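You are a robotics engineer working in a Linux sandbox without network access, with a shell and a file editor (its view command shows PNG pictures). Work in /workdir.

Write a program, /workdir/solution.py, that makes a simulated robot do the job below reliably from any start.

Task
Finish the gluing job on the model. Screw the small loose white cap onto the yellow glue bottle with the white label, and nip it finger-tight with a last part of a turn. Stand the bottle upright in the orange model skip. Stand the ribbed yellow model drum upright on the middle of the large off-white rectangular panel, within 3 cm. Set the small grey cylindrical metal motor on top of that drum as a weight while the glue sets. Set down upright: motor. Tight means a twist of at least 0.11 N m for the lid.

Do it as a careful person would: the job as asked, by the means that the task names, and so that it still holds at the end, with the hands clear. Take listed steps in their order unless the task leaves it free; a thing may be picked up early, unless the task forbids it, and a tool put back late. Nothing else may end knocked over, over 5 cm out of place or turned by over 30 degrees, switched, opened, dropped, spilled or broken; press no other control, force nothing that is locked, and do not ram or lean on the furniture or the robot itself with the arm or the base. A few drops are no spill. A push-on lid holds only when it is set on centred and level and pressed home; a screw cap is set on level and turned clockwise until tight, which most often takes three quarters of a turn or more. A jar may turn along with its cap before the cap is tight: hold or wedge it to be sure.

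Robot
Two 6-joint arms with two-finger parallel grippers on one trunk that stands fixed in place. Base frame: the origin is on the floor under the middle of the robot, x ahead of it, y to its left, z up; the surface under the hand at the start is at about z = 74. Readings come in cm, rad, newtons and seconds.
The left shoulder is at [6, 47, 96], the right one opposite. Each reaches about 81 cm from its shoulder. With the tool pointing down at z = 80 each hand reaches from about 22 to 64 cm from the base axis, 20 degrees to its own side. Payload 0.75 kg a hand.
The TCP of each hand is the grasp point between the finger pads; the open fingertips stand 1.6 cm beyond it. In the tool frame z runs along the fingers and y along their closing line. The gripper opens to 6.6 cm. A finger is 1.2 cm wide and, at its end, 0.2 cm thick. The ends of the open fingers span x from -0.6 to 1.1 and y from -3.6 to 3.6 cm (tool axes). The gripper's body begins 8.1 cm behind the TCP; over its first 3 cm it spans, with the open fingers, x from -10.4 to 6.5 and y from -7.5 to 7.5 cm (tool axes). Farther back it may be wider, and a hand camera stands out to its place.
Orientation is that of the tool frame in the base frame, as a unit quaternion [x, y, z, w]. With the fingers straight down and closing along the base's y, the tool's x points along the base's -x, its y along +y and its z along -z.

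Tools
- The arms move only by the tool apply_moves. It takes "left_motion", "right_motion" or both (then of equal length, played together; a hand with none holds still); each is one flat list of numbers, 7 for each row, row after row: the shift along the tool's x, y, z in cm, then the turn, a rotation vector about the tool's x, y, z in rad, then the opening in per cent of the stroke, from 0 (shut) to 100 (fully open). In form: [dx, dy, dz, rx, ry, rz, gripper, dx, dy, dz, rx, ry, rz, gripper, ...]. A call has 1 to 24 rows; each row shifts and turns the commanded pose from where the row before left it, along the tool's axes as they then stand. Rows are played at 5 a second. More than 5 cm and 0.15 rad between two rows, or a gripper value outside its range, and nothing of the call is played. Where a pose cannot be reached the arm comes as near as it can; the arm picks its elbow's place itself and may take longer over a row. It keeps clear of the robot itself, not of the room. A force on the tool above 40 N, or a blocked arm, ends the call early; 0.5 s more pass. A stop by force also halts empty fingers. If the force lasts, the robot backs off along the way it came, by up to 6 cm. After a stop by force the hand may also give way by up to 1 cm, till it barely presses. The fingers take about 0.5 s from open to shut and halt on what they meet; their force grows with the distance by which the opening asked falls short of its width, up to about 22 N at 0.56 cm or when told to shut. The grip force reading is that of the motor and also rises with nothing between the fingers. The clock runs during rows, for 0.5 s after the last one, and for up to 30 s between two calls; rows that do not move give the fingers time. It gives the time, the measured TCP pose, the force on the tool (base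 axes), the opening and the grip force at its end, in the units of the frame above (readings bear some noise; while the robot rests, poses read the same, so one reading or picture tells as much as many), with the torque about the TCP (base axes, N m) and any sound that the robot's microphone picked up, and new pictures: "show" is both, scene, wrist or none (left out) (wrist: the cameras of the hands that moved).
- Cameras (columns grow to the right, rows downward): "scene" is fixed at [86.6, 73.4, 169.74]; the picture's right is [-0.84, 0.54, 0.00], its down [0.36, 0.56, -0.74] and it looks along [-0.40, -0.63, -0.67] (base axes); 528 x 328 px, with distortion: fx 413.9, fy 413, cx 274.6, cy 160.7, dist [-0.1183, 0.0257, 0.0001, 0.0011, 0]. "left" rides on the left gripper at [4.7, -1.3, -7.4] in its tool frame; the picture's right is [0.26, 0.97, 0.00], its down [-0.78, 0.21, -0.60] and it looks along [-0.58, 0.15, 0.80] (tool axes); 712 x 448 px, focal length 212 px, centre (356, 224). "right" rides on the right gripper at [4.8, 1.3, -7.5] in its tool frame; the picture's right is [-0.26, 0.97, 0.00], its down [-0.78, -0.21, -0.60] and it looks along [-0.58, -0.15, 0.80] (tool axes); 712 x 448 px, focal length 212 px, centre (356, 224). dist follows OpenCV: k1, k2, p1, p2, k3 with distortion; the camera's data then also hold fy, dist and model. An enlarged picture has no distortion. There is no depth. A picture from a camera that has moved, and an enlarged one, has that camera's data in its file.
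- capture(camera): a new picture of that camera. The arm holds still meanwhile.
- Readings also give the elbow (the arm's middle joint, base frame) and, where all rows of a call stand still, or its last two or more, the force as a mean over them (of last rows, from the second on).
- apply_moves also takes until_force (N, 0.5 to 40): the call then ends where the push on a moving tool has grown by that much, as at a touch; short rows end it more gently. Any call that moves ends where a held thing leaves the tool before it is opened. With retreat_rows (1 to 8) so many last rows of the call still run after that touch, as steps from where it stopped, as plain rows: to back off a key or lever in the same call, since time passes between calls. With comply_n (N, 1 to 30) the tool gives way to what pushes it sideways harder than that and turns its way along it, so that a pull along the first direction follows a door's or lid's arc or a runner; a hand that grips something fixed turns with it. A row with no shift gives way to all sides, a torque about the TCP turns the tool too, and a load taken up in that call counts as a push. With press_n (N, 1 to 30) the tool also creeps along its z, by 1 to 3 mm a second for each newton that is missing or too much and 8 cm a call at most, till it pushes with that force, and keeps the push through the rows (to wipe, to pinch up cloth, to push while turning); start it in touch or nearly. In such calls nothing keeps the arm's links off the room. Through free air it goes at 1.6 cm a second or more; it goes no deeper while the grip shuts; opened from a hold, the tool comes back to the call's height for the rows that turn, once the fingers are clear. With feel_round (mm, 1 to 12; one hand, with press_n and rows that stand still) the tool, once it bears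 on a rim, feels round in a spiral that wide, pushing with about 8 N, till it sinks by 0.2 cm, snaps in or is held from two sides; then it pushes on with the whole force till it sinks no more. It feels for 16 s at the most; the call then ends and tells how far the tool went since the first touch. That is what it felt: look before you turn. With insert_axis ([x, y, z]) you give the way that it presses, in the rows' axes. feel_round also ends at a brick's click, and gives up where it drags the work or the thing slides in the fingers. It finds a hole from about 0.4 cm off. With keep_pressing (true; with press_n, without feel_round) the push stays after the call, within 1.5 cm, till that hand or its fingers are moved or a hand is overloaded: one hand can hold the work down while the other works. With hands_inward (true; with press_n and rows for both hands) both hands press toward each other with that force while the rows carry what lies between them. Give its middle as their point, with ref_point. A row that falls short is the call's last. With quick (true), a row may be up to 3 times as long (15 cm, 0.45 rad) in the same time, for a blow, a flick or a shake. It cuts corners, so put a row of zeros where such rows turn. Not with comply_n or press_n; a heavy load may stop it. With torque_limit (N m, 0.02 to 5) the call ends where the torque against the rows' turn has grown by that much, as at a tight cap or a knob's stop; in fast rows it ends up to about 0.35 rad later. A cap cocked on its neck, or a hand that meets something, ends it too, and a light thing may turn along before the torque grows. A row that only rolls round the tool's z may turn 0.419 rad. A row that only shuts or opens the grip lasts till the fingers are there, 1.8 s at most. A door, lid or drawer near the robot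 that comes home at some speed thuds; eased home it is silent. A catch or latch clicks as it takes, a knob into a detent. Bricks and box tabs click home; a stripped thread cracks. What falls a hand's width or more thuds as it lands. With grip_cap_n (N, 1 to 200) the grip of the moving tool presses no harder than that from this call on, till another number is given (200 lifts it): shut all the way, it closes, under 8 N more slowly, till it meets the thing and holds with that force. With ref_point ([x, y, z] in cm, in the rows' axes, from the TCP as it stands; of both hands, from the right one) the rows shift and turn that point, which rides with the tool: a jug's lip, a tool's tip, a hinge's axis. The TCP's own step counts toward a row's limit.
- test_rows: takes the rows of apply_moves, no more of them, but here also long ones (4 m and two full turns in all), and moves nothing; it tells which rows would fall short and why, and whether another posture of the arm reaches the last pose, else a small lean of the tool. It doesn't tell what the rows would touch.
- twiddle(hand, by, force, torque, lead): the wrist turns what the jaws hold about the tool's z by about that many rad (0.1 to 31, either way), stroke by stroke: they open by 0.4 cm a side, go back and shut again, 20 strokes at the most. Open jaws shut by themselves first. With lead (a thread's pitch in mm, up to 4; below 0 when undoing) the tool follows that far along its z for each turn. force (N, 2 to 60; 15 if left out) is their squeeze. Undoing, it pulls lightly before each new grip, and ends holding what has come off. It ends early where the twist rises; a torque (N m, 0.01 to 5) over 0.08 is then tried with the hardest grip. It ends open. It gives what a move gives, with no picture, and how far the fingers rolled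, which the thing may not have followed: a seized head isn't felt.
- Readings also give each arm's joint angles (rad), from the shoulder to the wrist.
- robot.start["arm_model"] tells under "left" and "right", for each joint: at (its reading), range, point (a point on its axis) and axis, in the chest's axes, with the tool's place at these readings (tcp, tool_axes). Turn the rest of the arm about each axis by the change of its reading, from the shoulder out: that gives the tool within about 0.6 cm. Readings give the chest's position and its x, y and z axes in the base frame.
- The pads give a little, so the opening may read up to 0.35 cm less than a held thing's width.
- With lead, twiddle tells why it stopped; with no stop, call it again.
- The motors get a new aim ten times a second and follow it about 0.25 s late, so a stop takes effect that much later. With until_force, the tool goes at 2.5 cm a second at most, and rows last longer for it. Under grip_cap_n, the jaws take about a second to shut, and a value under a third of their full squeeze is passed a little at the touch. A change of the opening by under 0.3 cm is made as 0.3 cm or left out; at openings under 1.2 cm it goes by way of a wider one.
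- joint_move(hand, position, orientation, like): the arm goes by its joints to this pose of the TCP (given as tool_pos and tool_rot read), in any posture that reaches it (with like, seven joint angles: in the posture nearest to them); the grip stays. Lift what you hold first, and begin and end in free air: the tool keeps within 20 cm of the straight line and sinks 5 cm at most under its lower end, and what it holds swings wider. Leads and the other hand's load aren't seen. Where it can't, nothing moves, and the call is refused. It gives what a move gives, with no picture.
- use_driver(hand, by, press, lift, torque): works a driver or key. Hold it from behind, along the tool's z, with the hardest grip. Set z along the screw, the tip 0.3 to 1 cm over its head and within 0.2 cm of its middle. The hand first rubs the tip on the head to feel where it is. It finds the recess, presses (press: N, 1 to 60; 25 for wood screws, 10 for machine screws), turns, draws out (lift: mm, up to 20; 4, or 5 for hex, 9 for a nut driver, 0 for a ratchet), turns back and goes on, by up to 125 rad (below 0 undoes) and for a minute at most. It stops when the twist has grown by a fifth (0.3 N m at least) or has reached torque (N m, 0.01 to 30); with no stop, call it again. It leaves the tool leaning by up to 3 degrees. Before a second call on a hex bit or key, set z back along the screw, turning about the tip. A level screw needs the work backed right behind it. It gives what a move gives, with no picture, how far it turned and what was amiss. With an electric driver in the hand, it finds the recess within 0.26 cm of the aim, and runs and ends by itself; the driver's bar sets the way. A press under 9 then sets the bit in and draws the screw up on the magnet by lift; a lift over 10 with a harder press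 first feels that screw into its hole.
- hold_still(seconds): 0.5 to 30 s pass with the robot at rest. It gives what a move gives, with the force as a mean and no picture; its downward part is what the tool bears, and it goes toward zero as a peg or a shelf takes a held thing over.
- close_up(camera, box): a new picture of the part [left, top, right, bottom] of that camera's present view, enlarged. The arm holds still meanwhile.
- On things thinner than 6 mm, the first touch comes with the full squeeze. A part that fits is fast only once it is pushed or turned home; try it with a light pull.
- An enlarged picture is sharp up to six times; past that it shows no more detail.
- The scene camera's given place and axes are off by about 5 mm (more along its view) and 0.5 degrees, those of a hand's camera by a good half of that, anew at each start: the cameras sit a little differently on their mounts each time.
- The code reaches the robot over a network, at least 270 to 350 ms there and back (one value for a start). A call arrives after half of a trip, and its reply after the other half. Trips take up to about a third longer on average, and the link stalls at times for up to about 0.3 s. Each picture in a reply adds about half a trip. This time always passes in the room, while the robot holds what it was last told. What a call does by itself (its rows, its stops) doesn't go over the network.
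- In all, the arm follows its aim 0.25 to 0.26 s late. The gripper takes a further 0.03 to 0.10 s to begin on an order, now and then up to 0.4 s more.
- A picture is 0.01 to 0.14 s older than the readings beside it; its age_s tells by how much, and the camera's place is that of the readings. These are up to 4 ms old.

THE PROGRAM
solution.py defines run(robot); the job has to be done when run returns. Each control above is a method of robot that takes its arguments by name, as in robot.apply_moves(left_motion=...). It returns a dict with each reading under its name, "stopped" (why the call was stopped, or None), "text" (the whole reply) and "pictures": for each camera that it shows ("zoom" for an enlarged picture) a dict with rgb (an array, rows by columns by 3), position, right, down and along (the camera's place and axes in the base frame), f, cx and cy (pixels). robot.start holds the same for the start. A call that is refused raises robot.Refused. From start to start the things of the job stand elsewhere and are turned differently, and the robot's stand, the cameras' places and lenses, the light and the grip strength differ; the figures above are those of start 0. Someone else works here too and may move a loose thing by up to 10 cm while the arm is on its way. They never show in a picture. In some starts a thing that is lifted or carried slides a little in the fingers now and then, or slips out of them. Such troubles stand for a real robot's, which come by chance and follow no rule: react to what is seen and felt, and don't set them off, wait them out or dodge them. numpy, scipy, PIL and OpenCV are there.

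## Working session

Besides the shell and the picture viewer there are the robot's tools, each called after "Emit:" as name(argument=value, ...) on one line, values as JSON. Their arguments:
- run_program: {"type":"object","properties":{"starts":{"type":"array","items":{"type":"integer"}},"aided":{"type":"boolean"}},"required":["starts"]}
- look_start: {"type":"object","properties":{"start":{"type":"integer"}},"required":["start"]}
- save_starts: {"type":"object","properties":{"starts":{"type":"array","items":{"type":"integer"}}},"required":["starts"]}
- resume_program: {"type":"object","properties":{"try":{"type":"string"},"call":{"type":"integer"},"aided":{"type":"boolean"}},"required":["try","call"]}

Start 0 reads:
time_s: 0.0
left_tool_pos: [32.23, 14.74, 103.69]
left_tool_rot: [0.001, 1.0, 0.005, -0.003]
left_contact_force: [0.9, -0.8, 0.7]
left_wrist_torque: [0.04, 0.03, -0.01]
left_grip_width: 6.6
left_grip_force: 0.1
left_joint angles: [0.888, 0.201, 0.0, 1.388, 0.0, 1.566, 0.885]
left_elbow: [13.5, 37.8, 124.2]
right_tool_pos: [38.09, -17.23, 98.92]
right_tool_rot: [-0.002, 1.0, -0.004, -0.004]
right_contact_force: [1.5, -0.1, 0.3]
right_wrist_torque: [-0.08, -0.03, 0.0]
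right_grip_width: 6.6
right_grip_force: 0.0
right_joint angles: [0.749, 0.291, 0.0, 1.417, 0.0, 1.445, 0.745]
right_elbow: [16.49, -37.3, 123.0]
chest position: [0.0, -0.0, 95.99]
chest axes: [[1.0, -0.0002, 0.0], [0.0002, 1.0, 0.0], [0.0, 0.0, 1.0]]
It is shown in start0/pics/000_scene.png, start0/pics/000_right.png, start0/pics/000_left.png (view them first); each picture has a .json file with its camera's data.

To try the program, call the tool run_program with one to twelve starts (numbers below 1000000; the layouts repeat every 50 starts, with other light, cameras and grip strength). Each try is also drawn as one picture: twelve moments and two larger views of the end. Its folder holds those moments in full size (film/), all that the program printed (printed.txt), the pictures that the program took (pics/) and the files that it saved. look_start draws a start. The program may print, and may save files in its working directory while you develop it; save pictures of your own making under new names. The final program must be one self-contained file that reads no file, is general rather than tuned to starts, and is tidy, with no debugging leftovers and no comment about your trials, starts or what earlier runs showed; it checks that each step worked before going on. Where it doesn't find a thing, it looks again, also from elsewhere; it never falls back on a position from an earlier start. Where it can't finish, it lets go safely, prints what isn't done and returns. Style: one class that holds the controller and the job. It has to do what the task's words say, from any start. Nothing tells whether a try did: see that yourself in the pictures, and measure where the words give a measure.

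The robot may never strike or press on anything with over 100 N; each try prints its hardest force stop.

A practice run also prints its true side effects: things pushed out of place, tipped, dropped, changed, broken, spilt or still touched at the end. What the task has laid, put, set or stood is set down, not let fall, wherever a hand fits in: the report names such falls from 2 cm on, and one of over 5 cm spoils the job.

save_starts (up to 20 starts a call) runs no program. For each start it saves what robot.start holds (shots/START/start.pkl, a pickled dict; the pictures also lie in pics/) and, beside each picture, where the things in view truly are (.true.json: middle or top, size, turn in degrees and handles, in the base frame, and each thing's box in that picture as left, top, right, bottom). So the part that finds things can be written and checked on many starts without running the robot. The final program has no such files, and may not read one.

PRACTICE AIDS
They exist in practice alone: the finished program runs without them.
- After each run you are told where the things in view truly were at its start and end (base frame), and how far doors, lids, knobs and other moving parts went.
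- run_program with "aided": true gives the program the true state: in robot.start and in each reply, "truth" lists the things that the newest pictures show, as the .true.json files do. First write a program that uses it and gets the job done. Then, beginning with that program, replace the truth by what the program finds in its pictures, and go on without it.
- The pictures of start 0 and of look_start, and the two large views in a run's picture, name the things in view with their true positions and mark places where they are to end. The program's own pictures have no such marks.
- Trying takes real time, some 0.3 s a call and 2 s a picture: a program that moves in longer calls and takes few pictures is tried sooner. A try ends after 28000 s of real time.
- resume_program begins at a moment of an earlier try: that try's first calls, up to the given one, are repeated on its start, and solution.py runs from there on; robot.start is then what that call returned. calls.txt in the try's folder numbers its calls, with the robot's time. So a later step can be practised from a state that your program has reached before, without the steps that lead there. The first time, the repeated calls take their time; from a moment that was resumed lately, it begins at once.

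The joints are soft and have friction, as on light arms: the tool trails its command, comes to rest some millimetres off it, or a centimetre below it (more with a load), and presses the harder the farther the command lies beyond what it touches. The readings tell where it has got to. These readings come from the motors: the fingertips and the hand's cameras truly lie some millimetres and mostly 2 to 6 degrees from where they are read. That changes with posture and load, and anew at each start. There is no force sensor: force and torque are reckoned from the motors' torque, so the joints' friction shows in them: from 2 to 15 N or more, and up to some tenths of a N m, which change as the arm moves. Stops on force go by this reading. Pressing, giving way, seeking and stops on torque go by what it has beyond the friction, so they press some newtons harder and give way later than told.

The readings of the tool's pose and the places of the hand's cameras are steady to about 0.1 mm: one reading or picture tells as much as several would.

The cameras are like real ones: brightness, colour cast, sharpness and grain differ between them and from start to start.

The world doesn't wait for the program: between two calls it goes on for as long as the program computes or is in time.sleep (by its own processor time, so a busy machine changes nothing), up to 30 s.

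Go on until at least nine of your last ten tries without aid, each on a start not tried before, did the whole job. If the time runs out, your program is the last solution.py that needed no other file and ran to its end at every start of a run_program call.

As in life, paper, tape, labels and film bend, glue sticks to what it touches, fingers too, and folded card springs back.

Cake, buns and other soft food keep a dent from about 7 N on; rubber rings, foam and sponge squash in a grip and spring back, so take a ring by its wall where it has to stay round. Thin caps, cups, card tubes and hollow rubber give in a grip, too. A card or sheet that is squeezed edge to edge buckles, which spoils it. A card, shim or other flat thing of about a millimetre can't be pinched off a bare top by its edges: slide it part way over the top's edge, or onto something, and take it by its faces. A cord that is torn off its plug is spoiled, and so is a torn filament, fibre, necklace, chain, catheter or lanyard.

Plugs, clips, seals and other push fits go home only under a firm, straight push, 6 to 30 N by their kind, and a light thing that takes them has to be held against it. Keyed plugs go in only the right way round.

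```bash
cd /workdir; ls -laR . | head -50; cat start0/pics/*.json; nproc; free -g; python3 -c "import cv2, scipy, numpy; print(cv2.__version__, scipy.__version__, numpy.__version__)"; pip list 2>/dev/null
```

```text
.:
total 16
drwxr-xr-x  4 agent agent 4096 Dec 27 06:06 .
drwxr-xr-x 22 root  root  4096 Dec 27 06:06 ..
drwxr-xr-x  2 agent agent 4096 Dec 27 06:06 pics
drwxr-xr-x  3 agent agent 4096 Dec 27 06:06 start0

./pics:
total 8
drwxr-xr-x 2 agent agent 4096 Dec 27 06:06 .
drwxr-xr-x 4 agent agent 4096 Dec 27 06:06 ..

./start0:
total 12
drwxr-xr-x 3 agent agent 4096 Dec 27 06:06 .
drwxr-xr-x 4 agent agent 4096 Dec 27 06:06 ..
drwxr-xr-x 2 agent agent 4096 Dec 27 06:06 pics

./start0/pics:
total 1192
drwxr-xr-x 2 agent agent   4096 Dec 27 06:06 .
drwxr-xr-x 3 agent agent   4096 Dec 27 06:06 ..
-rw-r--r-- 1 agent agent    194 Jan  1  1970 000_left.json
-rw-r--r-- 1 agent agent 405385 Jan  1  1970 000_left.png
-rw-r--r-- 1 agent agent    199 Jan  1  1970 000_right.json
-rw-r--r-- 1 agent agent 497274 Jan  1  1970 000_right.png
-rw-r--r-- 1 agent agent    271 Jan  1  1970 000_scene.json
-rw-r--r-- 1 agent agent 294749 Jan  1  1970 000_scene.png
{"position": [27.59, 13.52, 111.09], "right": [-0.2536, 0.9672, 0.01], "down": [0.7806, 0.1984, 0.5927], "along": [0.5713, 0.1582, -0.8053], "f": 212.1, "cx": 356.0, "cy": 224.0, "age_s": 0.025}{"position": [33.24, -15.85, 106.36], "right": [0.2539, 0.9671, -0.0117], "down": [0.7811, -0.1979, 0.5923], "along": [0.5705, -0.1595, -0.8057], "f": 212.1, "cx": 356.0, "cy": 224.0, "age_s": 0.041}{"position": [86.6, 73.4, 169.74], "right": [-0.8415, 0.5403, 0.0], "down": [0.3608, 0.5619, -0.7444], "along": [-0.4022, -0.6264, -0.6677], "f": 413.9, "cx": 274.6, "cy": 160.7, "fy": 413.0, "dist": [-0.1183, 0.0257, 0.0001, 0.0011, 0], "model":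 "radial", "age_s": 0.12}2
               total        used        free      shared  buff/cache   available
Mem:               3           0           3           0           0           3
Swap:              0           0           0
4.12.0 1.16.1 2.3.5
```

View /workdir/start0/pics/000_scene.png

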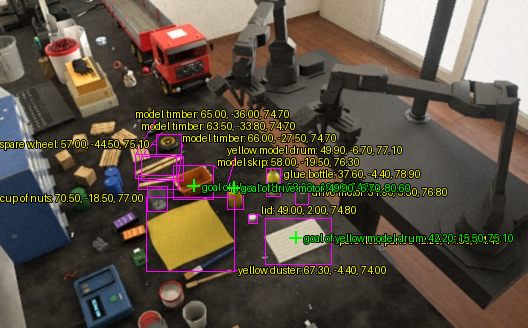

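View /workdir/start0/pics/000_right.png

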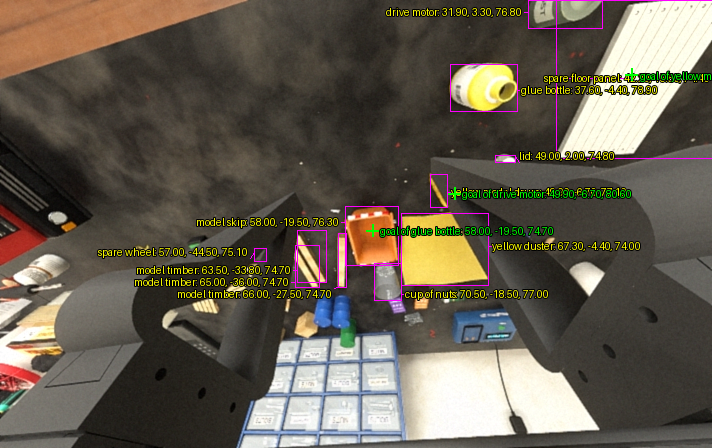

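View /workdir/start0/pics/000_left.png

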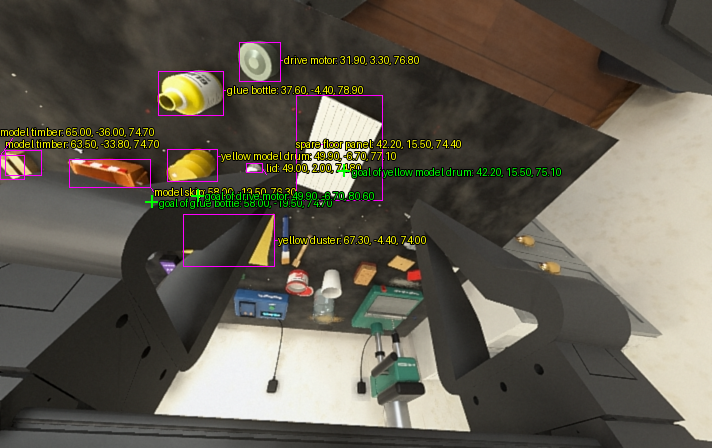

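Emit:
save_starts(starts=[0,1,2,3,4,5,6,7,8,9,10,11,12,13,14,15,16,17,18,19])

```text
shots/0: start.pkl, pics/000_scene.true.json, pics/000_right.true.json, pics/000_left.true.json
shots/1: start.pkl, pics/000_scene.true.json, pics/000_right.true.json, pics/000_left.true.json
shots/2: start.pkl, pics/000_scene.true.json, pics/000_right.true.json, pics/000_left.true.json
shots/3: start.pkl, pics/000_scene.true.json, pics/000_right.true.json, pics/000_left.true.json
shots/4: start.pkl, pics/000_scene.true.json, pics/000_right.true.json, pics/000_left.true.json
shots/5: start.pkl, pics/000_scene.true.json, pics/000_right.true.json, pics/000_left.true.json
shots/6: start.pkl, pics/000_scene.true.json, pics/000_right.true.json, pics/000_left.true.json
shots/7: start.pkl, pics/000_scene.true.json, pics/000_right.true.json, pics/000_left.true.json
shots/8: start.pkl, pics/000_scene.true.json, pics/000_right.true.json, pics/000_left.true.json
shots/9: start.pkl, pics/000_scene.true.json, pics/000_right.true.json, pics/000_left.true.json
shots/10: start.pkl, pics/000_scene.true.json, pics/000_right.true.json, pics/000_left.true.json
shots/11: start.pkl, pics/000_scene.true.json, pics/000_right.true.json, pics/000_left.true.json
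shots/12: start.pkl, pics/000_scene.true.json, pics/000_right.true.json, pics/000_left.true.json
shots/13: start.pkl, pics/000_scene.true.json, pics/000_right.true.json, pics/000_left.true.json
shots/14: start.pkl, pics/000_scene.true.json, pics/000_right.true.json, pics/000_left.true.json
shots/15: start.pkl, pics/000_scene.true.json, pics/000_right.true.json, pics/000_left.true.json
shots/16: start.pkl, pics/000_scene.true.json, pics/000_right.true.json, pics/000_left.true.json
shots/17: start.pkl, pics/000_scene.true.json, pics/000_right.true.json, pics/000_left.true.json
shots/18: start.pkl, pics/000_scene.true.json, pics/000_right.true.json, pics/000_left.true.json
shots/19: start.pkl, pics/000_scene.true.json, pics/000_right.true.json, pics/000_left.true.json
```

```bash
cd /workdir; ls -R shots/0; cat shots/0/pics/000_scene.true.json; echo; cat shots/0/pics/000_left.true.json; python3 -c "
import pickle
d=pickle.load(open('shots/0/start.pkl','rb'))
for k,v in d.items():
    if k=='pictures':
        for c,p in v.items():
            print(c,{a:(b if a!='rgb' else b.shape) for a,b in p.items()})
    else: print(k,':',v)
"
```

```text
shots/0:
pics
start.pkl

shots/0/pics:
000_left.json
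000_left.png
000_left.true.json
000_right.json
000_right.png
000_right.true.json
000_scene.json
000_scene.png
000_scene.true.json
{"time_s": 0.0, "things": [{"name": "glue bottle", "centre": [37.6, -4.4, 78.9], "size": [4.0, 4.0, 9.8], "yaw": -98.0, "tilt": 0, "foot_top_z": [74.0, 83.8], "box": [266, 168, 280, 196]}, {"name": "model skip", "centre": [58.0, -19.5, 76.3], "size": [10.8, 8.6, 4.6], "yaw": 0.0, "tilt": 0, "foot_top_z": [74.0, 78.6], "box": [173, 165, 213, 199]}, {"name": "yellow model drum", "centre": [49.9, -6.7, 77.1], "size": [4.2, 4.2, 6.3], "yaw": -100.0, "tilt": 0, "foot_top_z": [74.0, 80.3], "box": [227, 184, 243, 209]}, {"name": "spare floor panel", "centre": [42.2, 15.5, 74.4], "size": [16.0, 10.0, 0.8], "yaw": -7.0, "tilt": 0, "foot_top_z": [74.0, 74.8], "box": [265, 218, 331, 264]}, {"name": "drive motor", "centre": [31.9, 3.3, 76.8], "size": [3.7, 3.7, 5.6], "yaw": -26.0, "tilt": 0, "foot_top_z": [74.0, 79.6], "box": [295, 184, 308, 204]}, {"name": "lid", "centre": [49.0, 2.0, 74.8], "size": [2.2, 2.2, 1.6], "yaw": -90.0, "tilt": 0, "foot_top_z": [74.0, 75.6], "box": [248, 214, 257, 223]}, {"name": "model timber", "centre": [66.0, -27.5, 74.7], "size": [1.4, 15.0, 1.4], "yaw": -104.0, "tilt": 0, "foot_top_z": [74.0, 75.4], "box": [138, 175, 178, 189]}, {"name": "model timber", "centre": [63.5, -33.8, 74.7], "size": [1.4, 15.0, 1.4], "yaw": -85.0, "tilt": 0, "foot_top_z": [74.0, 75.4], "box": [141, 156, 183, 180]}, {"name": "cup of nuts", "centre": [70.5, -18.5, 77.0], "size": [5.4, 5.3, 6.0], "yaw": -90.0, "tilt": 0, "foot_top_z": [74.0, 80.0], "box": [147, 186, 167, 211]}, {"name": "yellow duster", "centre": [67.3, -4.4, 74.0], "corners": [[77.2, 5.3, 74.1], [57.3, 6.0, 74.1], [56.7, -13.8, 74.1], [76.6, -14.4, 74.2]], "top_z": 74.2, "own_corners":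 [[57.3, 6.0, 74.1], [56.7, -13.8, 74.1], [76.6, -14.4, 74.2], [77.2, 5.3, 74.1]], "lies_open": 1.0, "box": [146, 197, 234, 271]}, {"name": "model timber", "centre": [65.0, -36.0, 74.7], "size": [1.4, 15.0, 1.4], "yaw": -86.0, "tilt": 0, "foot_top_z": [74.0, 75.4], "box": [135, 154, 176, 178]}, {"name": "spare wheel", "centre": [57.0, -44.5, 75.1], "size": [8.6, 8.6, 2.2], "yaw": -90.0, "tilt": 0, "foot_top_z": [74.0, 76.2], "box": [156, 134, 181, 154]}]}
{"time_s": 0.0, "things": [{"name": "glue bottle", "centre": [37.6, -4.4, 78.9], "size": [4.0, 4.0, 9.8], "yaw": -98.0, "tilt": 0, "foot_top_z": [74.0, 83.8], "box": [158, 71, 223, 115]}, {"name": "model skip", "centre": [58.0, -19.5, 76.3], "size": [10.8, 8.6, 4.6], "yaw": 0.0, "tilt": 0, "foot_top_z": [74.0, 78.6], "box": [69, 159, 150, 187]}, {"name": "yellow model drum", "centre": [49.9, -6.7, 77.1], "size": [4.2, 4.2, 6.3], "yaw": -100.0, "tilt": 0, "foot_top_z": [74.0, 80.3], "box": [167, 149, 217, 181]}, {"name": "spare floor panel", "centre": [42.2, 15.5, 74.4], "size": [16.0, 10.0, 0.8], "yaw": -7.0, "tilt": 0, "foot_top_z": [74.0, 74.8], "box": [296, 95, 382, 200]}, {"name": "drive motor", "centre": [31.9, 3.3, 76.8], "size": [3.7, 3.7, 5.6], "yaw": -26.0, "tilt": 0, "foot_top_z": [74.0, 79.6], "box": [239, 42, 280, 81]}, {"name": "lid", "centre": [49.0, 2.0, 74.8], "size": [2.2, 2.2, 1.6], "yaw": -90.0, "tilt": 0, "foot_top_z": [74.0, 75.6], "box": [246, 163, 262, 172]}, {"name": "model timber", "centre": [66.0, -27.5, 74.7], "size": [1.4, 15.0, 1.4], "yaw": -104.0, "tilt": 0, "foot_top_z": [74.0, 75.4]}, {"name": "model timber", "centre": [63.5, -33.8, 74.7], "size": [1.4, 15.0, 1.4], "yaw": -85.0, "tilt": 0, "foot_top_z": [74.0, 75.4], "box": [5, 150, 41, 175]}, {"name": "cup of nuts", "centre": [70.5, -18.5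, 77.0], "size": [5.4, 5.3, 6.0], "yaw": -90.0, "tilt": 0, "foot_top_z": [74.0, 80.0]}, {"name": "yellow duster", "centre": [67.3, -4.4, 74.0], "corners": [[77.2, 5.3, 74.1], [57.3, 6.0, 74.1], [56.7, -13.8, 74.1], [76.6, -14.4, 74.2]], "top_z": 74.2, "own_corners": [[57.3, 6.0, 74.1], [56.7, -13.8, 74.1], [76.6, -14.4, 74.2], [77.2, 5.3, 74.1]], "lies_open": 1.0, "box": [183, 214, 274, 266]}, {"name": "model timber", "centre": [65.0, -36.0, 74.7], "size": [1.4, 15.0, 1.4], "yaw": -86.0, "tilt": 0, "foot_top_z": [74.0, 75.4], "box": [0, 155, 24, 179]}, {"name": "spare wheel", "centre": [57.0, -44.5, 75.1], "size": [8.6, 8.6, 2.2], "yaw": -90.0, "tilt": 0, "foot_top_z": [74.0, 76.2]}]}stopped : None
text : time_s: 0.0
left_tool_pos: [32.23, 14.74, 103.69]
left_tool_rot: [0.001, 1.0, 0.005, -0.003]
left_contact_force: [0.9, -0.8, 0.7]
left_wrist_torque: [0.04, 0.03, -0.01]
left_grip_width: 6.6
left_grip_force: 0.1
left_joint angles: [0.888, 0.201, 0.0, 1.388, 0.0, 1.566, 0.885]
left_elbow: [13.5, 37.8, 124.2]
right_tool_pos: [38.09, -17.23, 98.92]
right_tool_rot: [-0.002, 1.0, -0.004, -0.004]
right_contact_force: [1.5, -0.1, 0.3]
right_wrist_torque: [-0.08, -0.03, 0.0]
right_grip_width: 6.6
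right_grip_force: 0.0
right_joint angles: [0.749, 0.291, 0.0, 1.417, 0.0, 1.445, 0.745]
right_elbow: [16.49, -37.3, 123.0]
chest position: [0.0, -0.0, 95.99]
chest axes: [[1.0, -0.0002, 0.0], [0.0002, 1.0, 0.0], [0.0, 0.0, 1.0]]
time_s : 0.0
left_tool_pos : [32.23, 14.74, 103.69]
left_tool_rot : [0.001, 1.0, 0.005, -0.003]
left_contact_force : [0.9, -0.8, 0.7]
left_wrist_torque : [0.04, 0.03, -0.01]
left_grip_width : 6.6
left_grip_force : 0.1
left_joint angles : [0.888, 0.201, 0.0, 1.388, 0.0, 1.566, 0.885]
left_elbow : [13.5, 37.8, 124.2]
right_tool_pos : [38.09, -17.23, 98.92]
right_tool_rot : [-0.002, 1.0, -0.004, -0.004]
right_contact_force : [1.5, -0.1, 0.3]
right_wrist_torque : [-0.08, -0.03, 0.0]
right_grip_width : 6.6
right_grip_force : 0.0
right_joint angles : [0.749, 0.291, 0.0, 1.417, 0.0, 1.445, 0.745]
right_elbow : [16.49, -37.3, 123.0]
chest position : [0.0, -0.0, 95.99]
chest axes : [[1.0, -0.0002, 0.0], [0.0002, 1.0, 0.0], [0.0, 0.0, 1.0]]
scene {'position': array([ 86.6 ,  73.4 , 169.74]), 'right': array([-0.8415,  0.5403,  0.    ]), 'down': array([ 0.3608,  0.5619, -0.7444]), 'along': array([-0.4022, -0.6264, -0.6677]), 'f': 413.9, 'cx': 274.6, 'cy': 160.7, 'fy': 413.0, 'dist': array([-1.183e-01,  2.570e-02,  1.000e-04,  1.100e-03,  0.000e+00]), 'model': 'radial', 'age_s': 0.12, 'rgb': (328, 528, 3)}
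right {'position': array([ 33.24, -15.85, 106.36]), 'right': array([ 0.2539,  0.9671, -0.0117]), 'down': array([ 0.7811, -0.1979,  0.5923]), 'along': array([ 0.5705, -0.1595, -0.8057]), 'f': 212.1, 'cx': 356.0, 'cy': 224.0, 'age_s': 0.041, 'rgb': (448, 712, 3)}
left {'position': array([ 27.59,  13.52, 111.09]), 'right': array([-0.2536,  0.9672,  0.01  ]), 'down': array([0.7806, 0.1984, 0.5927]), 'along': array([ 0.5713,  0.1582, -0.8053]), 'f': 212.1, 'cx': 356.0, 'cy': 224.0, 'age_s': 0.025, 'rgb': (448, 712, 3)}
arm_model : {'left': {'at': [0.88785, 0.20089, 0.0, 1.38806, 0.00052, 1.56556, 0.88575], 'range': [[-3.05433, 3.05433], [-1.81514, 1.22173], [0.0, 0.0], [0.03491, 3.10669], [-3.05433, 3.05433], [-1.8326, 2.19911], [-3.05433, 3.05433]], 'point': [[6.0, 47.0, -4.8], [6.0, 47.0, 0.0], [6.0, 47.0, 0.0], [13.46, 37.83, 28.21], [26.08, 22.32, 27.85], [32.39, 14.56, 27.67], [32.3, 14.66, 17.19]], 'axis': [[0.0, 0.0, -1.0], [0.7757, 0.6311, 0.0], [0.0, 0.0, 0.0], [0.7757, 0.6311, 0.0], [-0.631, 0.7756, 0.0181], [0.7757, 0.6311, -0.0004], [0.0085, -0.0097, 0.9999]], 'slides': [False, False, False, False, False, False, False], 'tcp': [32.23, 14.76, 7.69], 'tool_axes': [[-1.0, 0.0013, 0.0077], [0.0014, 1.0, 0.0097], [-0.0077, 0.0097, -0.9999]]}, 'right': {'at': [0.74822, 0.2913, 0.0, 1.41773, 0.0, 1.44513, 0.74456], 'range': [[-3.05433, 3.05433], [-1.81514, 1.22173], [0.0, 0.0], [0.03491, 3.10669], [-3.05433, 3.05433], [-1.8326, 2.19911], [-3.05433, 3.05433]], 'point': [[6.0, -47.0, -4.81], [6.0, -47.0, 0.0], [6.0, -47.0, 0.0], [16.5, -37.26, 27.03], [31.01, -23.78, 24.27], [38.27, -17.04, 22.89], [38.17, -17.13, 12.42]], 'axis': [[0.0, 0.0, 1.0], [-0.6804, 0.7329, 0.0], [0.0, 0.0, 0.0], [-0.6804, 0.7329, 0.0], [0.7259, 0.6739, -0.1378], [-0.6804, 0.7329, 0.0], [-0.0092,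 -0.0086, -0.9999]], 'slides': [False, False, False, False, False, False, False], 'tcp': [38.09, -17.21, 2.92], 'tool_axes': [[-1.0, -0.0029, 0.0085], [-0.003, 1.0, -0.0085], [-0.0084, -0.0086, -0.9999]]}}
```

Emit:
save_starts(starts=[20,21,22,23,24,25,26,27,28,29,30,31,32,33,34,35,36,37,38,39])

```text
shots/20: start.pkl, pics/000_scene.true.json, pics/000_right.true.json, pics/000_left.true.json
shots/21: start.pkl, pics/000_scene.true.json, pics/000_right.true.json, pics/000_left.true.json
shots/22: start.pkl, pics/000_scene.true.json, pics/000_right.true.json, pics/000_left.true.json
shots/23: start.pkl, pics/000_scene.true.json, pics/000_right.true.json, pics/000_left.true.json
shots/24: start.pkl, pics/000_scene.true.json, pics/000_right.true.json, pics/000_left.true.json
shots/25: start.pkl, pics/000_scene.true.json, pics/000_right.true.json, pics/000_left.true.json
shots/26: start.pkl, pics/000_scene.true.json, pics/000_right.true.json, pics/000_left.true.json
shots/27: start.pkl, pics/000_scene.true.json, pics/000_right.true.json, pics/000_left.true.json
shots/28: start.pkl, pics/000_scene.true.json, pics/000_right.true.json, pics/000_left.true.json
shots/29: start.pkl, pics/000_scene.true.json, pics/000_right.true.json, pics/000_left.true.json
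shots/30: start.pkl, pics/000_scene.true.json, pics/000_right.true.json, pics/000_left.true.json
shots/31: start.pkl, pics/000_scene.true.json, pics/000_right.true.json, pics/000_left.true.json
shots/32: start.pkl, pics/000_scene.true.json, pics/000_right.true.json, pics/000_left.true.json
shots/33: start.pkl, pics/000_scene.true.json, pics/000_right.true.json, pics/000_left.true.json
shots/34: start.pkl, pics/000_scene.true.json, pics/000_right.true.json, pics/000_left.true.json
shots/35: start.pkl, pics/000_scene.true.json, pics/000_right.true.json, pics/000_left.true.json
shots/36: start.pkl, pics/000_scene.true.json, pics/000_right.true.json, pics/000_left.true.json
shots/37: start.pkl, pics/000_scene.true.json, pics/000_right.true.json, pics/000_left.true.json
shots/38: start.pkl, pics/000_scene.true.json, pics/000_right.true.json, pics/000_left.true.json
shots/39: start.pkl, pics/000_scene.true.json, pics/000_right.true.json, pics/000_left.true.json
```

```bash
cd /workdir; cat > tab.py <<'E'
import json,pickle,sys,glob,os
import numpy as np
names=['glue bottle','lid','yellow model drum','drive motor','spare floor panel','model skip']
for s in sorted(int(os.path.basename(p)) for p in glob.glob('shots/*')):
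    T={}
    for c in ['scene','left','right']:
        for t in json.load(open(f'shots/{s}/pics/000_{c}.true.json'))['things']:
            T.setdefault(t['name'],t)
    d=pickle.load(open(f'shots/{s}/start.pkl','rb'))
    print(s,' | '.join(f"{n[-6:]} {T[n]['centre'][0]:.0f},{T[n]['centre'][1]:.0f},{T[n]['foot_top_z'][0]} {'x'.join(str(x) for x in T[n]['size'])} {T[n]['yaw']:.0f}" if n in T else n+' none' for n in names))
E
python3 tab.py
```

```text
0 bottle 38,-4,74.0 4.0x4.0x9.8 -98 | lid 49,2,74.0 2.2x2.2x1.6 -90 | l drum 50,-7,74.0 4.2x4.2x6.3 -100 |  motor 32,3,74.0 3.7x3.7x5.6 -26 |  panel 42,16,74.0 16.0x10.0x0.8 -7 | l skip 58,-20,74.0 10.8x8.6x4.6 0
1 bottle 41,-6,74.0 4.0x4.0x9.8 -88 | lid 49,2,74.0 2.2x2.2x1.6 -90 | l drum 29,-15,74.0 4.2x4.2x6.3 136 |  motor 47,-7,74.0 3.7x3.7x5.6 -50 |  panel 39,16,74.0 16.0x10.0x0.8 -36 | l skip 58,-20,74.0 10.8x8.6x4.6 0
2 bottle 42,-13,74.0 4.0x4.0x9.8 86 | lid 44,2,74.0 2.2x2.2x1.6 -90 | l drum 27,-10,74.0 4.2x4.2x6.3 -1 |  motor 26,0,74.0 3.7x3.7x5.6 -162 |  panel 29,18,74.0 16.0x10.0x0.8 -56 | l skip 53,-20,74.0 10.8x8.6x4.6 0
3 bottle 40,-17,74.0 4.0x4.0x9.8 -26 | lid 49,2,74.0 2.2x2.2x1.6 -90 | l drum 46,-28,74.0 4.2x4.2x6.3 31 |  motor 36,10,74.0 3.7x3.7x5.6 -97 |  panel 45,24,74.0 16.0x10.0x0.8 -180 | l skip 50,-17,74.0 10.8x8.6x4.6 12
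4 bottle 44,-7,74.0 4.0x4.0x9.8 -143 | lid 49,7,74.0 2.2x2.2x1.6 -90 | l drum 34,-14,74.0 4.2x4.2x6.3 -84 |  motor 30,3,74.0 3.7x3.7x5.6 -176 |  panel 36,14,74.0 16.0x10.0x0.8 0 | l skip 58,-14,74.0 10.8x8.6x4.6 0
5 bottle 47,-14,74.0 4.0x4.0x9.8 155 | lid 49,-3,74.0 2.2x2.2x1.6 -90 | l drum 44,-28,74.0 4.2x4.2x6.3 -90 |  motor 33,-4,74.0 3.7x3.7x5.6 -74 |  panel 42,17,74.0 16.0x10.0x0.8 81 | l skip 58,-24,74.0 10.8x8.6x4.6 0
6 bottle 48,-6,74.0 4.0x4.0x9.8 -99 | lid 49,2,74.0 2.2x2.2x1.6 -90 | l drum 32,-11,74.0 4.2x4.2x6.3 85 |  motor 40,-10,74.0 3.7x3.7x5.6 -52 |  panel 35,16,74.0 16.0x10.0x0.8 -59 | l skip 58,-20,74.0 10.8x8.6x4.6 0
7 bottle 43,-12,74.0 4.0x4.0x9.8 175 | lid 49,-3,74.0 2.2x2.2x1.6 -90 | l drum 34,-13,74.0 4.2x4.2x6.3 -20 |  motor 29,-2,74.0 3.7x3.7x5.6 -137 |  panel 35,15,74.0 16.0x10.0x0.8 -165 | l skip 58,-24,74.0 10.8x8.6x4.6 0
8 bottle 45,-2,74.0 4.0x4.0x9.8 -149 | lid 54,7,74.0 2.2x2.2x1.6 -90 | l drum 52,-16,74.0 4.2x4.2x6.3 133 |  motor 37,-4,74.0 3.7x3.7x5.6 177 |  panel 49,20,74.0 16.0x10.0x0.8 -82 | l skip 63,-14,74.0 10.8x8.6x4.6 0
9 bottle 44,3,74.0 4.0x4.0x9.8 102 | lid 49,7,74.0 2.2x2.2x1.6 -90 | l drum 28,-13,74.0 4.2x4.2x6.3 -44 |  motor 33,7,74.0 3.7x3.7x5.6 -154 |  panel 44,24,74.0 16.0x10.0x0.8 -78 | l skip 58,-14,74.0 10.8x8.6x4.6 0
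10 bottle 43,-2,74.0 4.0x4.0x9.8 -82 | lid 49,-3,74.0 2.2x2.2x1.6 -90 | l drum 27,-25,74.0 4.2x4.2x6.3 -7 |  motor 42,-13,74.0 3.7x3.7x5.6 131 |  panel 42,11,74.0 16.0x10.0x0.8 10 | l skip 58,-24,74.0 10.8x8.6x4.6 0
11 bottle 47,-15,74.0 4.0x4.0x9.8 -157 | lid 49,2,74.0 2.2x2.2x1.6 -90 | l drum 40,-8,74.0 4.2x4.2x6.3 97 |  motor 44,-1,74.0 3.7x3.7x5.6 77 |  panel 36,14,74.0 16.0x10.0x0.8 -144 | l skip 58,-20,74.0 10.8x8.6x4.6 0
12 bottle 48,-3,74.0 4.0x4.0x9.8 -141 | lid 49,2,74.0 2.2x2.2x1.6 -90 | l drum 30,-9,74.0 4.2x4.2x6.3 131 |  motor 37,-7,74.0 3.7x3.7x5.6 2 |  panel 36,12,74.0 16.0x10.0x0.8 -168 | l skip 58,-20,74.0 10.8x8.6x4.6 0
13 bottle 49,-9,74.0 4.0x4.0x9.8 -111 | lid 54,2,74.0 2.2x2.2x1.6 -90 | l drum 43,-26,74.0 4.2x4.2x6.3 -49 |  motor 48,4,74.0 3.7x3.7x5.6 20 |  panel 41,21,74.0 16.0x10.0x0.8 10 | l skip 63,-20,74.0 10.8x8.6x4.6 0
14 bottle 53,-19,74.0 4.0x4.0x9.8 22 | lid 54,-3,74.0 2.2x2.2x1.6 -90 | l drum 41,-32,74.0 4.2x4.2x6.3 58 |  motor 44,-4,74.0 3.7x3.7x5.6 130 |  panel 48,11,74.0 16.0x10.0x0.8 -4 | l skip 63,-24,74.0 10.8x8.6x4.6 0
15 bottle 51,-8,74.0 4.0x4.0x9.8 -103 | lid 54,7,74.0 2.2x2.2x1.6 -90 | l drum 55,1,74.0 4.2x4.2x6.3 -25 |  motor 44,-7,74.0 3.7x3.7x5.6 -115 |  panel 49,31,74.0 16.0x10.0x0.8 18 | l skip 63,-14,74.0 10.8x8.6x4.6 0
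16 bottle 48,2,74.0 4.0x4.0x9.8 157 | lid 49,7,74.0 2.2x2.2x1.6 -90 | l drum 34,-14,74.0 4.2x4.2x6.3 -34 |  motor 41,-1,74.0 3.7x3.7x5.6 149 |  panel 38,27,74.0 16.0x10.0x0.8 5 | l skip 50,-10,74.0 10.8x8.6x4.6 -77
17 bottle 46,-2,74.0 4.0x4.0x9.8 87 | lid 54,-3,74.0 2.2x2.2x1.6 -90 | l drum 42,-19,74.0 4.2x4.2x6.3 127 |  motor 33,-13,74.0 3.7x3.7x5.6 163 |  panel 42,14,74.0 16.0x10.0x0.8 -25 | l skip 63,-24,74.0 10.8x8.6x4.6 0
18 bottle 48,-19,74.0 4.0x4.0x9.8 -65 | lid 49,2,74.0 2.2x2.2x1.6 -90 | l drum 34,-24,74.0 4.2x4.2x6.3 10 |  motor 50,-7,74.0 3.7x3.7x5.6 -67 |  panel 32,17,74.0 16.0x10.0x0.8 -91 | l skip 58,-20,74.0 10.8x8.6x4.6 0
19 bottle 41,-2,74.0 4.0x4.0x9.8 161 | lid 49,7,74.0 2.2x2.2x1.6 -90 | l drum 31,-6,74.0 4.2x4.2x6.3 -159 |  motor 28,13,74.0 3.7x3.7x5.6 136 |  panel 39,29,74.0 16.0x10.0x0.8 -25 | l skip 52,-12,74.0 10.8x8.6x4.6 96
20 bottle 31,-14,74.0 4.0x4.0x9.8 -82 | lid 44,-3,74.0 2.2x2.2x1.6 -90 | l drum 42,-17,74.0 4.2x4.2x6.3 -128 |  motor 31,-6,74.0 3.7x3.7x5.6 -28 |  panel 28,12,74.0 16.0x10.0x0.8 11 | l skip 53,-24,74.0 10.8x8.6x4.6 0
21 bottle 39,6,74.0 4.0x4.0x9.8 -170 | lid 44,2,74.0 2.2x2.2x1.6 -90 | l drum 26,-24,74.0 4.2x4.2x6.3 -172 |  motor 28,-9,74.0 3.7x3.7x5.6 -41 |  panel 32,20,74.0 16.0x10.0x0.8 -11 | l skip 46,-16,74.0 10.8x8.6x4.6 99
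22 bottle 47,-5,74.0 4.0x4.0x9.8 14 | lid 49,2,74.0 2.2x2.2x1.6 -90 | l drum 30,-15,74.0 4.2x4.2x6.3 -72 |  motor 40,-6,74.0 3.7x3.7x5.6 -29 |  panel 41,22,74.0 16.0x10.0x0.8 66 | l skip 58,-20,74.0 10.8x8.6x4.6 0
23 bottle 41,3,74.0 4.0x4.0x9.8 85 | lid 54,7,74.0 2.2x2.2x1.6 -90 | l drum 44,-23,74.0 4.2x4.2x6.3 -37 |  motor 32,4,74.0 3.7x3.7x5.6 -179 |  panel 46,25,74.0 16.0x10.0x0.8 88 | l skip 63,-14,74.0 10.8x8.6x4.6 0
24 bottle 31,-13,74.0 4.0x4.0x9.8 72 | lid 44,2,74.0 2.2x2.2x1.6 -90 | l drum 33,-27,74.0 4.2x4.2x6.3 55 |  motor 24,-8,74.0 3.7x3.7x5.6 -166 |  panel 38,24,74.0 16.0x10.0x0.8 -162 | l skip 46,-17,74.0 10.8x8.6x4.6 -100
25 bottle 48,-4,74.0 4.0x4.0x9.8 136 | lid 54,2,74.0 2.2x2.2x1.6 -90 | l drum 40,-10,74.0 4.2x4.2x6.3 130 |  motor 36,-0,74.0 3.7x3.7x5.6 -56 |  panel 46,18,74.0 16.0x10.0x0.8 -53 | l skip 63,-20,74.0 10.8x8.6x4.6 0
26 bottle 46,-9,74.0 4.0x4.0x9.8 0 | lid 54,-3,74.0 2.2x2.2x1.6 -90 | l drum 39,-31,74.0 4.2x4.2x6.3 -164 |  motor 37,5,74.0 3.7x3.7x5.6 -140 |  panel 50,16,74.0 16.0x10.0x0.8 75 | l skip 63,-24,74.0 10.8x8.6x4.6 0
27 bottle 50,-7,74.0 4.0x4.0x9.8 -58 | lid 54,2,74.0 2.2x2.2x1.6 -90 | l drum 52,-17,74.0 4.2x4.2x6.3 143 |  motor 42,-10,74.0 3.7x3.7x5.6 16 |  panel 46,13,74.0 16.0x10.0x0.8 168 | l skip 63,-20,74.0 10.8x8.6x4.6 0
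28 bottle 47,-16,74.0 4.0x4.0x9.8 84 | lid 49,2,74.0 2.2x2.2x1.6 -90 | l drum 48,-23,74.0 4.2x4.2x6.3 -81 |  motor 47,-4,74.0 3.7x3.7x5.6 121 |  panel 43,19,74.0 16.0x10.0x0.8 66 | l skip 58,-20,74.0 10.8x8.6x4.6 0
29 bottle 45,-11,74.0 4.0x4.0x9.8 -131 | lid 49,2,74.0 2.2x2.2x1.6 -90 | l drum 31,-13,74.0 4.2x4.2x6.3 116 |  motor 37,-3,74.0 3.7x3.7x5.6 -173 |  panel 36,16,74.0 16.0x10.0x0.8 31 | l skip 58,-20,74.0 10.8x8.6x4.6 0
30 bottle 51,-10,74.0 4.0x4.0x9.8 -16 | lid 54,2,74.0 2.2x2.2x1.6 -90 | l drum 43,-10,74.0 4.2x4.2x6.3 -168 |  motor 34,7,74.0 3.7x3.7x5.6 178 |  panel 49,16,74.0 16.0x10.0x0.8 77 | l skip 63,-20,74.0 10.8x8.6x4.6 0
31 bottle 36,4,74.0 4.0x4.0x9.8 -101 | lid 44,7,74.0 2.2x2.2x1.6 -90 | l drum 45,-4,74.0 4.2x4.2x6.3 157 |  motor 35,-2,74.0 3.7x3.7x5.6 96 |  panel 36,26,74.0 16.0x10.0x0.8 -48 | l skip 53,-14,74.0 10.8x8.6x4.6 0
32 bottle 44,-8,74.0 4.0x4.0x9.8 -9 | lid 49,2,74.0 2.2x2.2x1.6 -90 | l drum 28,-13,74.0 4.2x4.2x6.3 118 |  motor 33,2,74.0 3.7x3.7x5.6 111 |  panel 33,16,74.0 16.0x10.0x0.8 -147 | l skip 58,-20,74.0 10.8x8.6x4.6 0
33 bottle 48,-3,74.0 4.0x4.0x9.8 3 | lid 49,7,74.0 2.2x2.2x1.6 -90 | l drum 40,-14,74.0 4.2x4.2x6.3 112 |  motor 35,14,74.0 3.7x3.7x5.6 -103 |  panel 45,22,74.0 16.0x10.0x0.8 -92 | l skip 58,-14,74.0 10.8x8.6x4.6 0
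34 bottle 52,-5,74.0 4.0x4.0x9.8 -166 | lid 54,7,74.0 2.2x2.2x1.6 -90 | l drum 37,-21,74.0 4.2x4.2x6.3 -166 |  motor 41,2,74.0 3.7x3.7x5.6 -23 |  panel 42,20,74.0 16.0x10.0x0.8 79 | l skip 63,-14,74.0 10.8x8.6x4.6 0
35 bottle 41,-8,74.0 4.0x4.0x9.8 -14 | lid 54,2,74.0 2.2x2.2x1.6 -90 | l drum 52,-14,74.0 4.2x4.2x6.3 -33 |  motor 34,-4,74.0 3.7x3.7x5.6 -10 |  panel 37,13,74.0 16.0x10.0x0.8 -169 | l skip 63,-20,74.0 10.8x8.6x4.6 0
36 bottle 43,-11,74.0 4.0x4.0x9.8 48 | lid 44,2,74.0 2.2x2.2x1.6 -90 | l drum 27,-3,74.0 4.2x4.2x6.3 173 |  motor 24,-10,74.0 3.7x3.7x5.6 -145 |  panel 34,15,74.0 16.0x10.0x0.8 111 | l skip 53,-20,74.0 10.8x8.6x4.6 0
37 bottle 36,-3,74.0 4.0x4.0x9.8 101 | lid 44,7,74.0 2.2x2.2x1.6 -90 | l drum 34,-22,74.0 4.2x4.2x6.3 -85 |  motor 43,12,74.0 3.7x3.7x5.6 -43 |  panel 30,18,74.0 16.0x10.0x0.8 64 | l skip 53,-14,74.0 10.8x8.6x4.6 0
38 bottle 48,-9,74.0 4.0x4.0x9.8 -125 | lid 49,2,74.0 2.2x2.2x1.6 -90 | l drum 36,-3,74.0 4.2x4.2x6.3 0 |  motor 33,-11,74.0 3.7x3.7x5.6 -34 |  panel 33,21,74.0 16.0x10.0x0.8 -163 | l skip 58,-20,74.0 10.8x8.6x4.6 0
39 bottle 42,-7,74.0 4.0x4.0x9.8 -96 | lid 49,2,74.0 2.2x2.2x1.6 -90 | l drum 44,-25,74.0 4.2x4.2x6.3 36 |  motor 28,-10,74.0 3.7x3.7x5.6 167 |  panel 40,16,74.0 16.0x10.0x0.8 -45 | l skip 58,-20,74.0 10.8x8.6x4.6 0
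```

```bash
cd /workdir; mkdir -p v; cat > mont.py <<'E'
import pickle,sys,cv2,numpy as np
cam=sys.argv[1]; ss=[int(x) for x in sys.argv[2:]]
ims=[]
for s in ss:
    d=pickle.load(open(f'shots/{s}/start.pkl','rb'))
    im=d['pictures'][cam]['rgb'][:,:,::-1].copy()
    cv2.putText(im,str(s),(5,20),0,0.7,(0,255,0),2)
    ims.append(im)
n=3 if cam=='scene' else 2
while len(ims)%n: ims.append(np.zeros_like(ims[0]))
cv2.imwrite('v/m.png',np.vstack([np.hstack(ims[i:i+n]) for i in range(0,len(ims),n)]))
E
python3 mont.py scene 0 1 2 3 4 5 6 7 8 9 10 11; python3 -c "
import pickle,cv2
d=pickle.load(open('shots/0/start.pkl','rb'))
cv2.imwrite('v/s0.png',cv2.resize(d['pictures']['scene']['rgb'][:,:,::-1],None,fx=3,fy=3,interpolation=cv2.INTER_CUBIC))"
```

```text
(no output)
```

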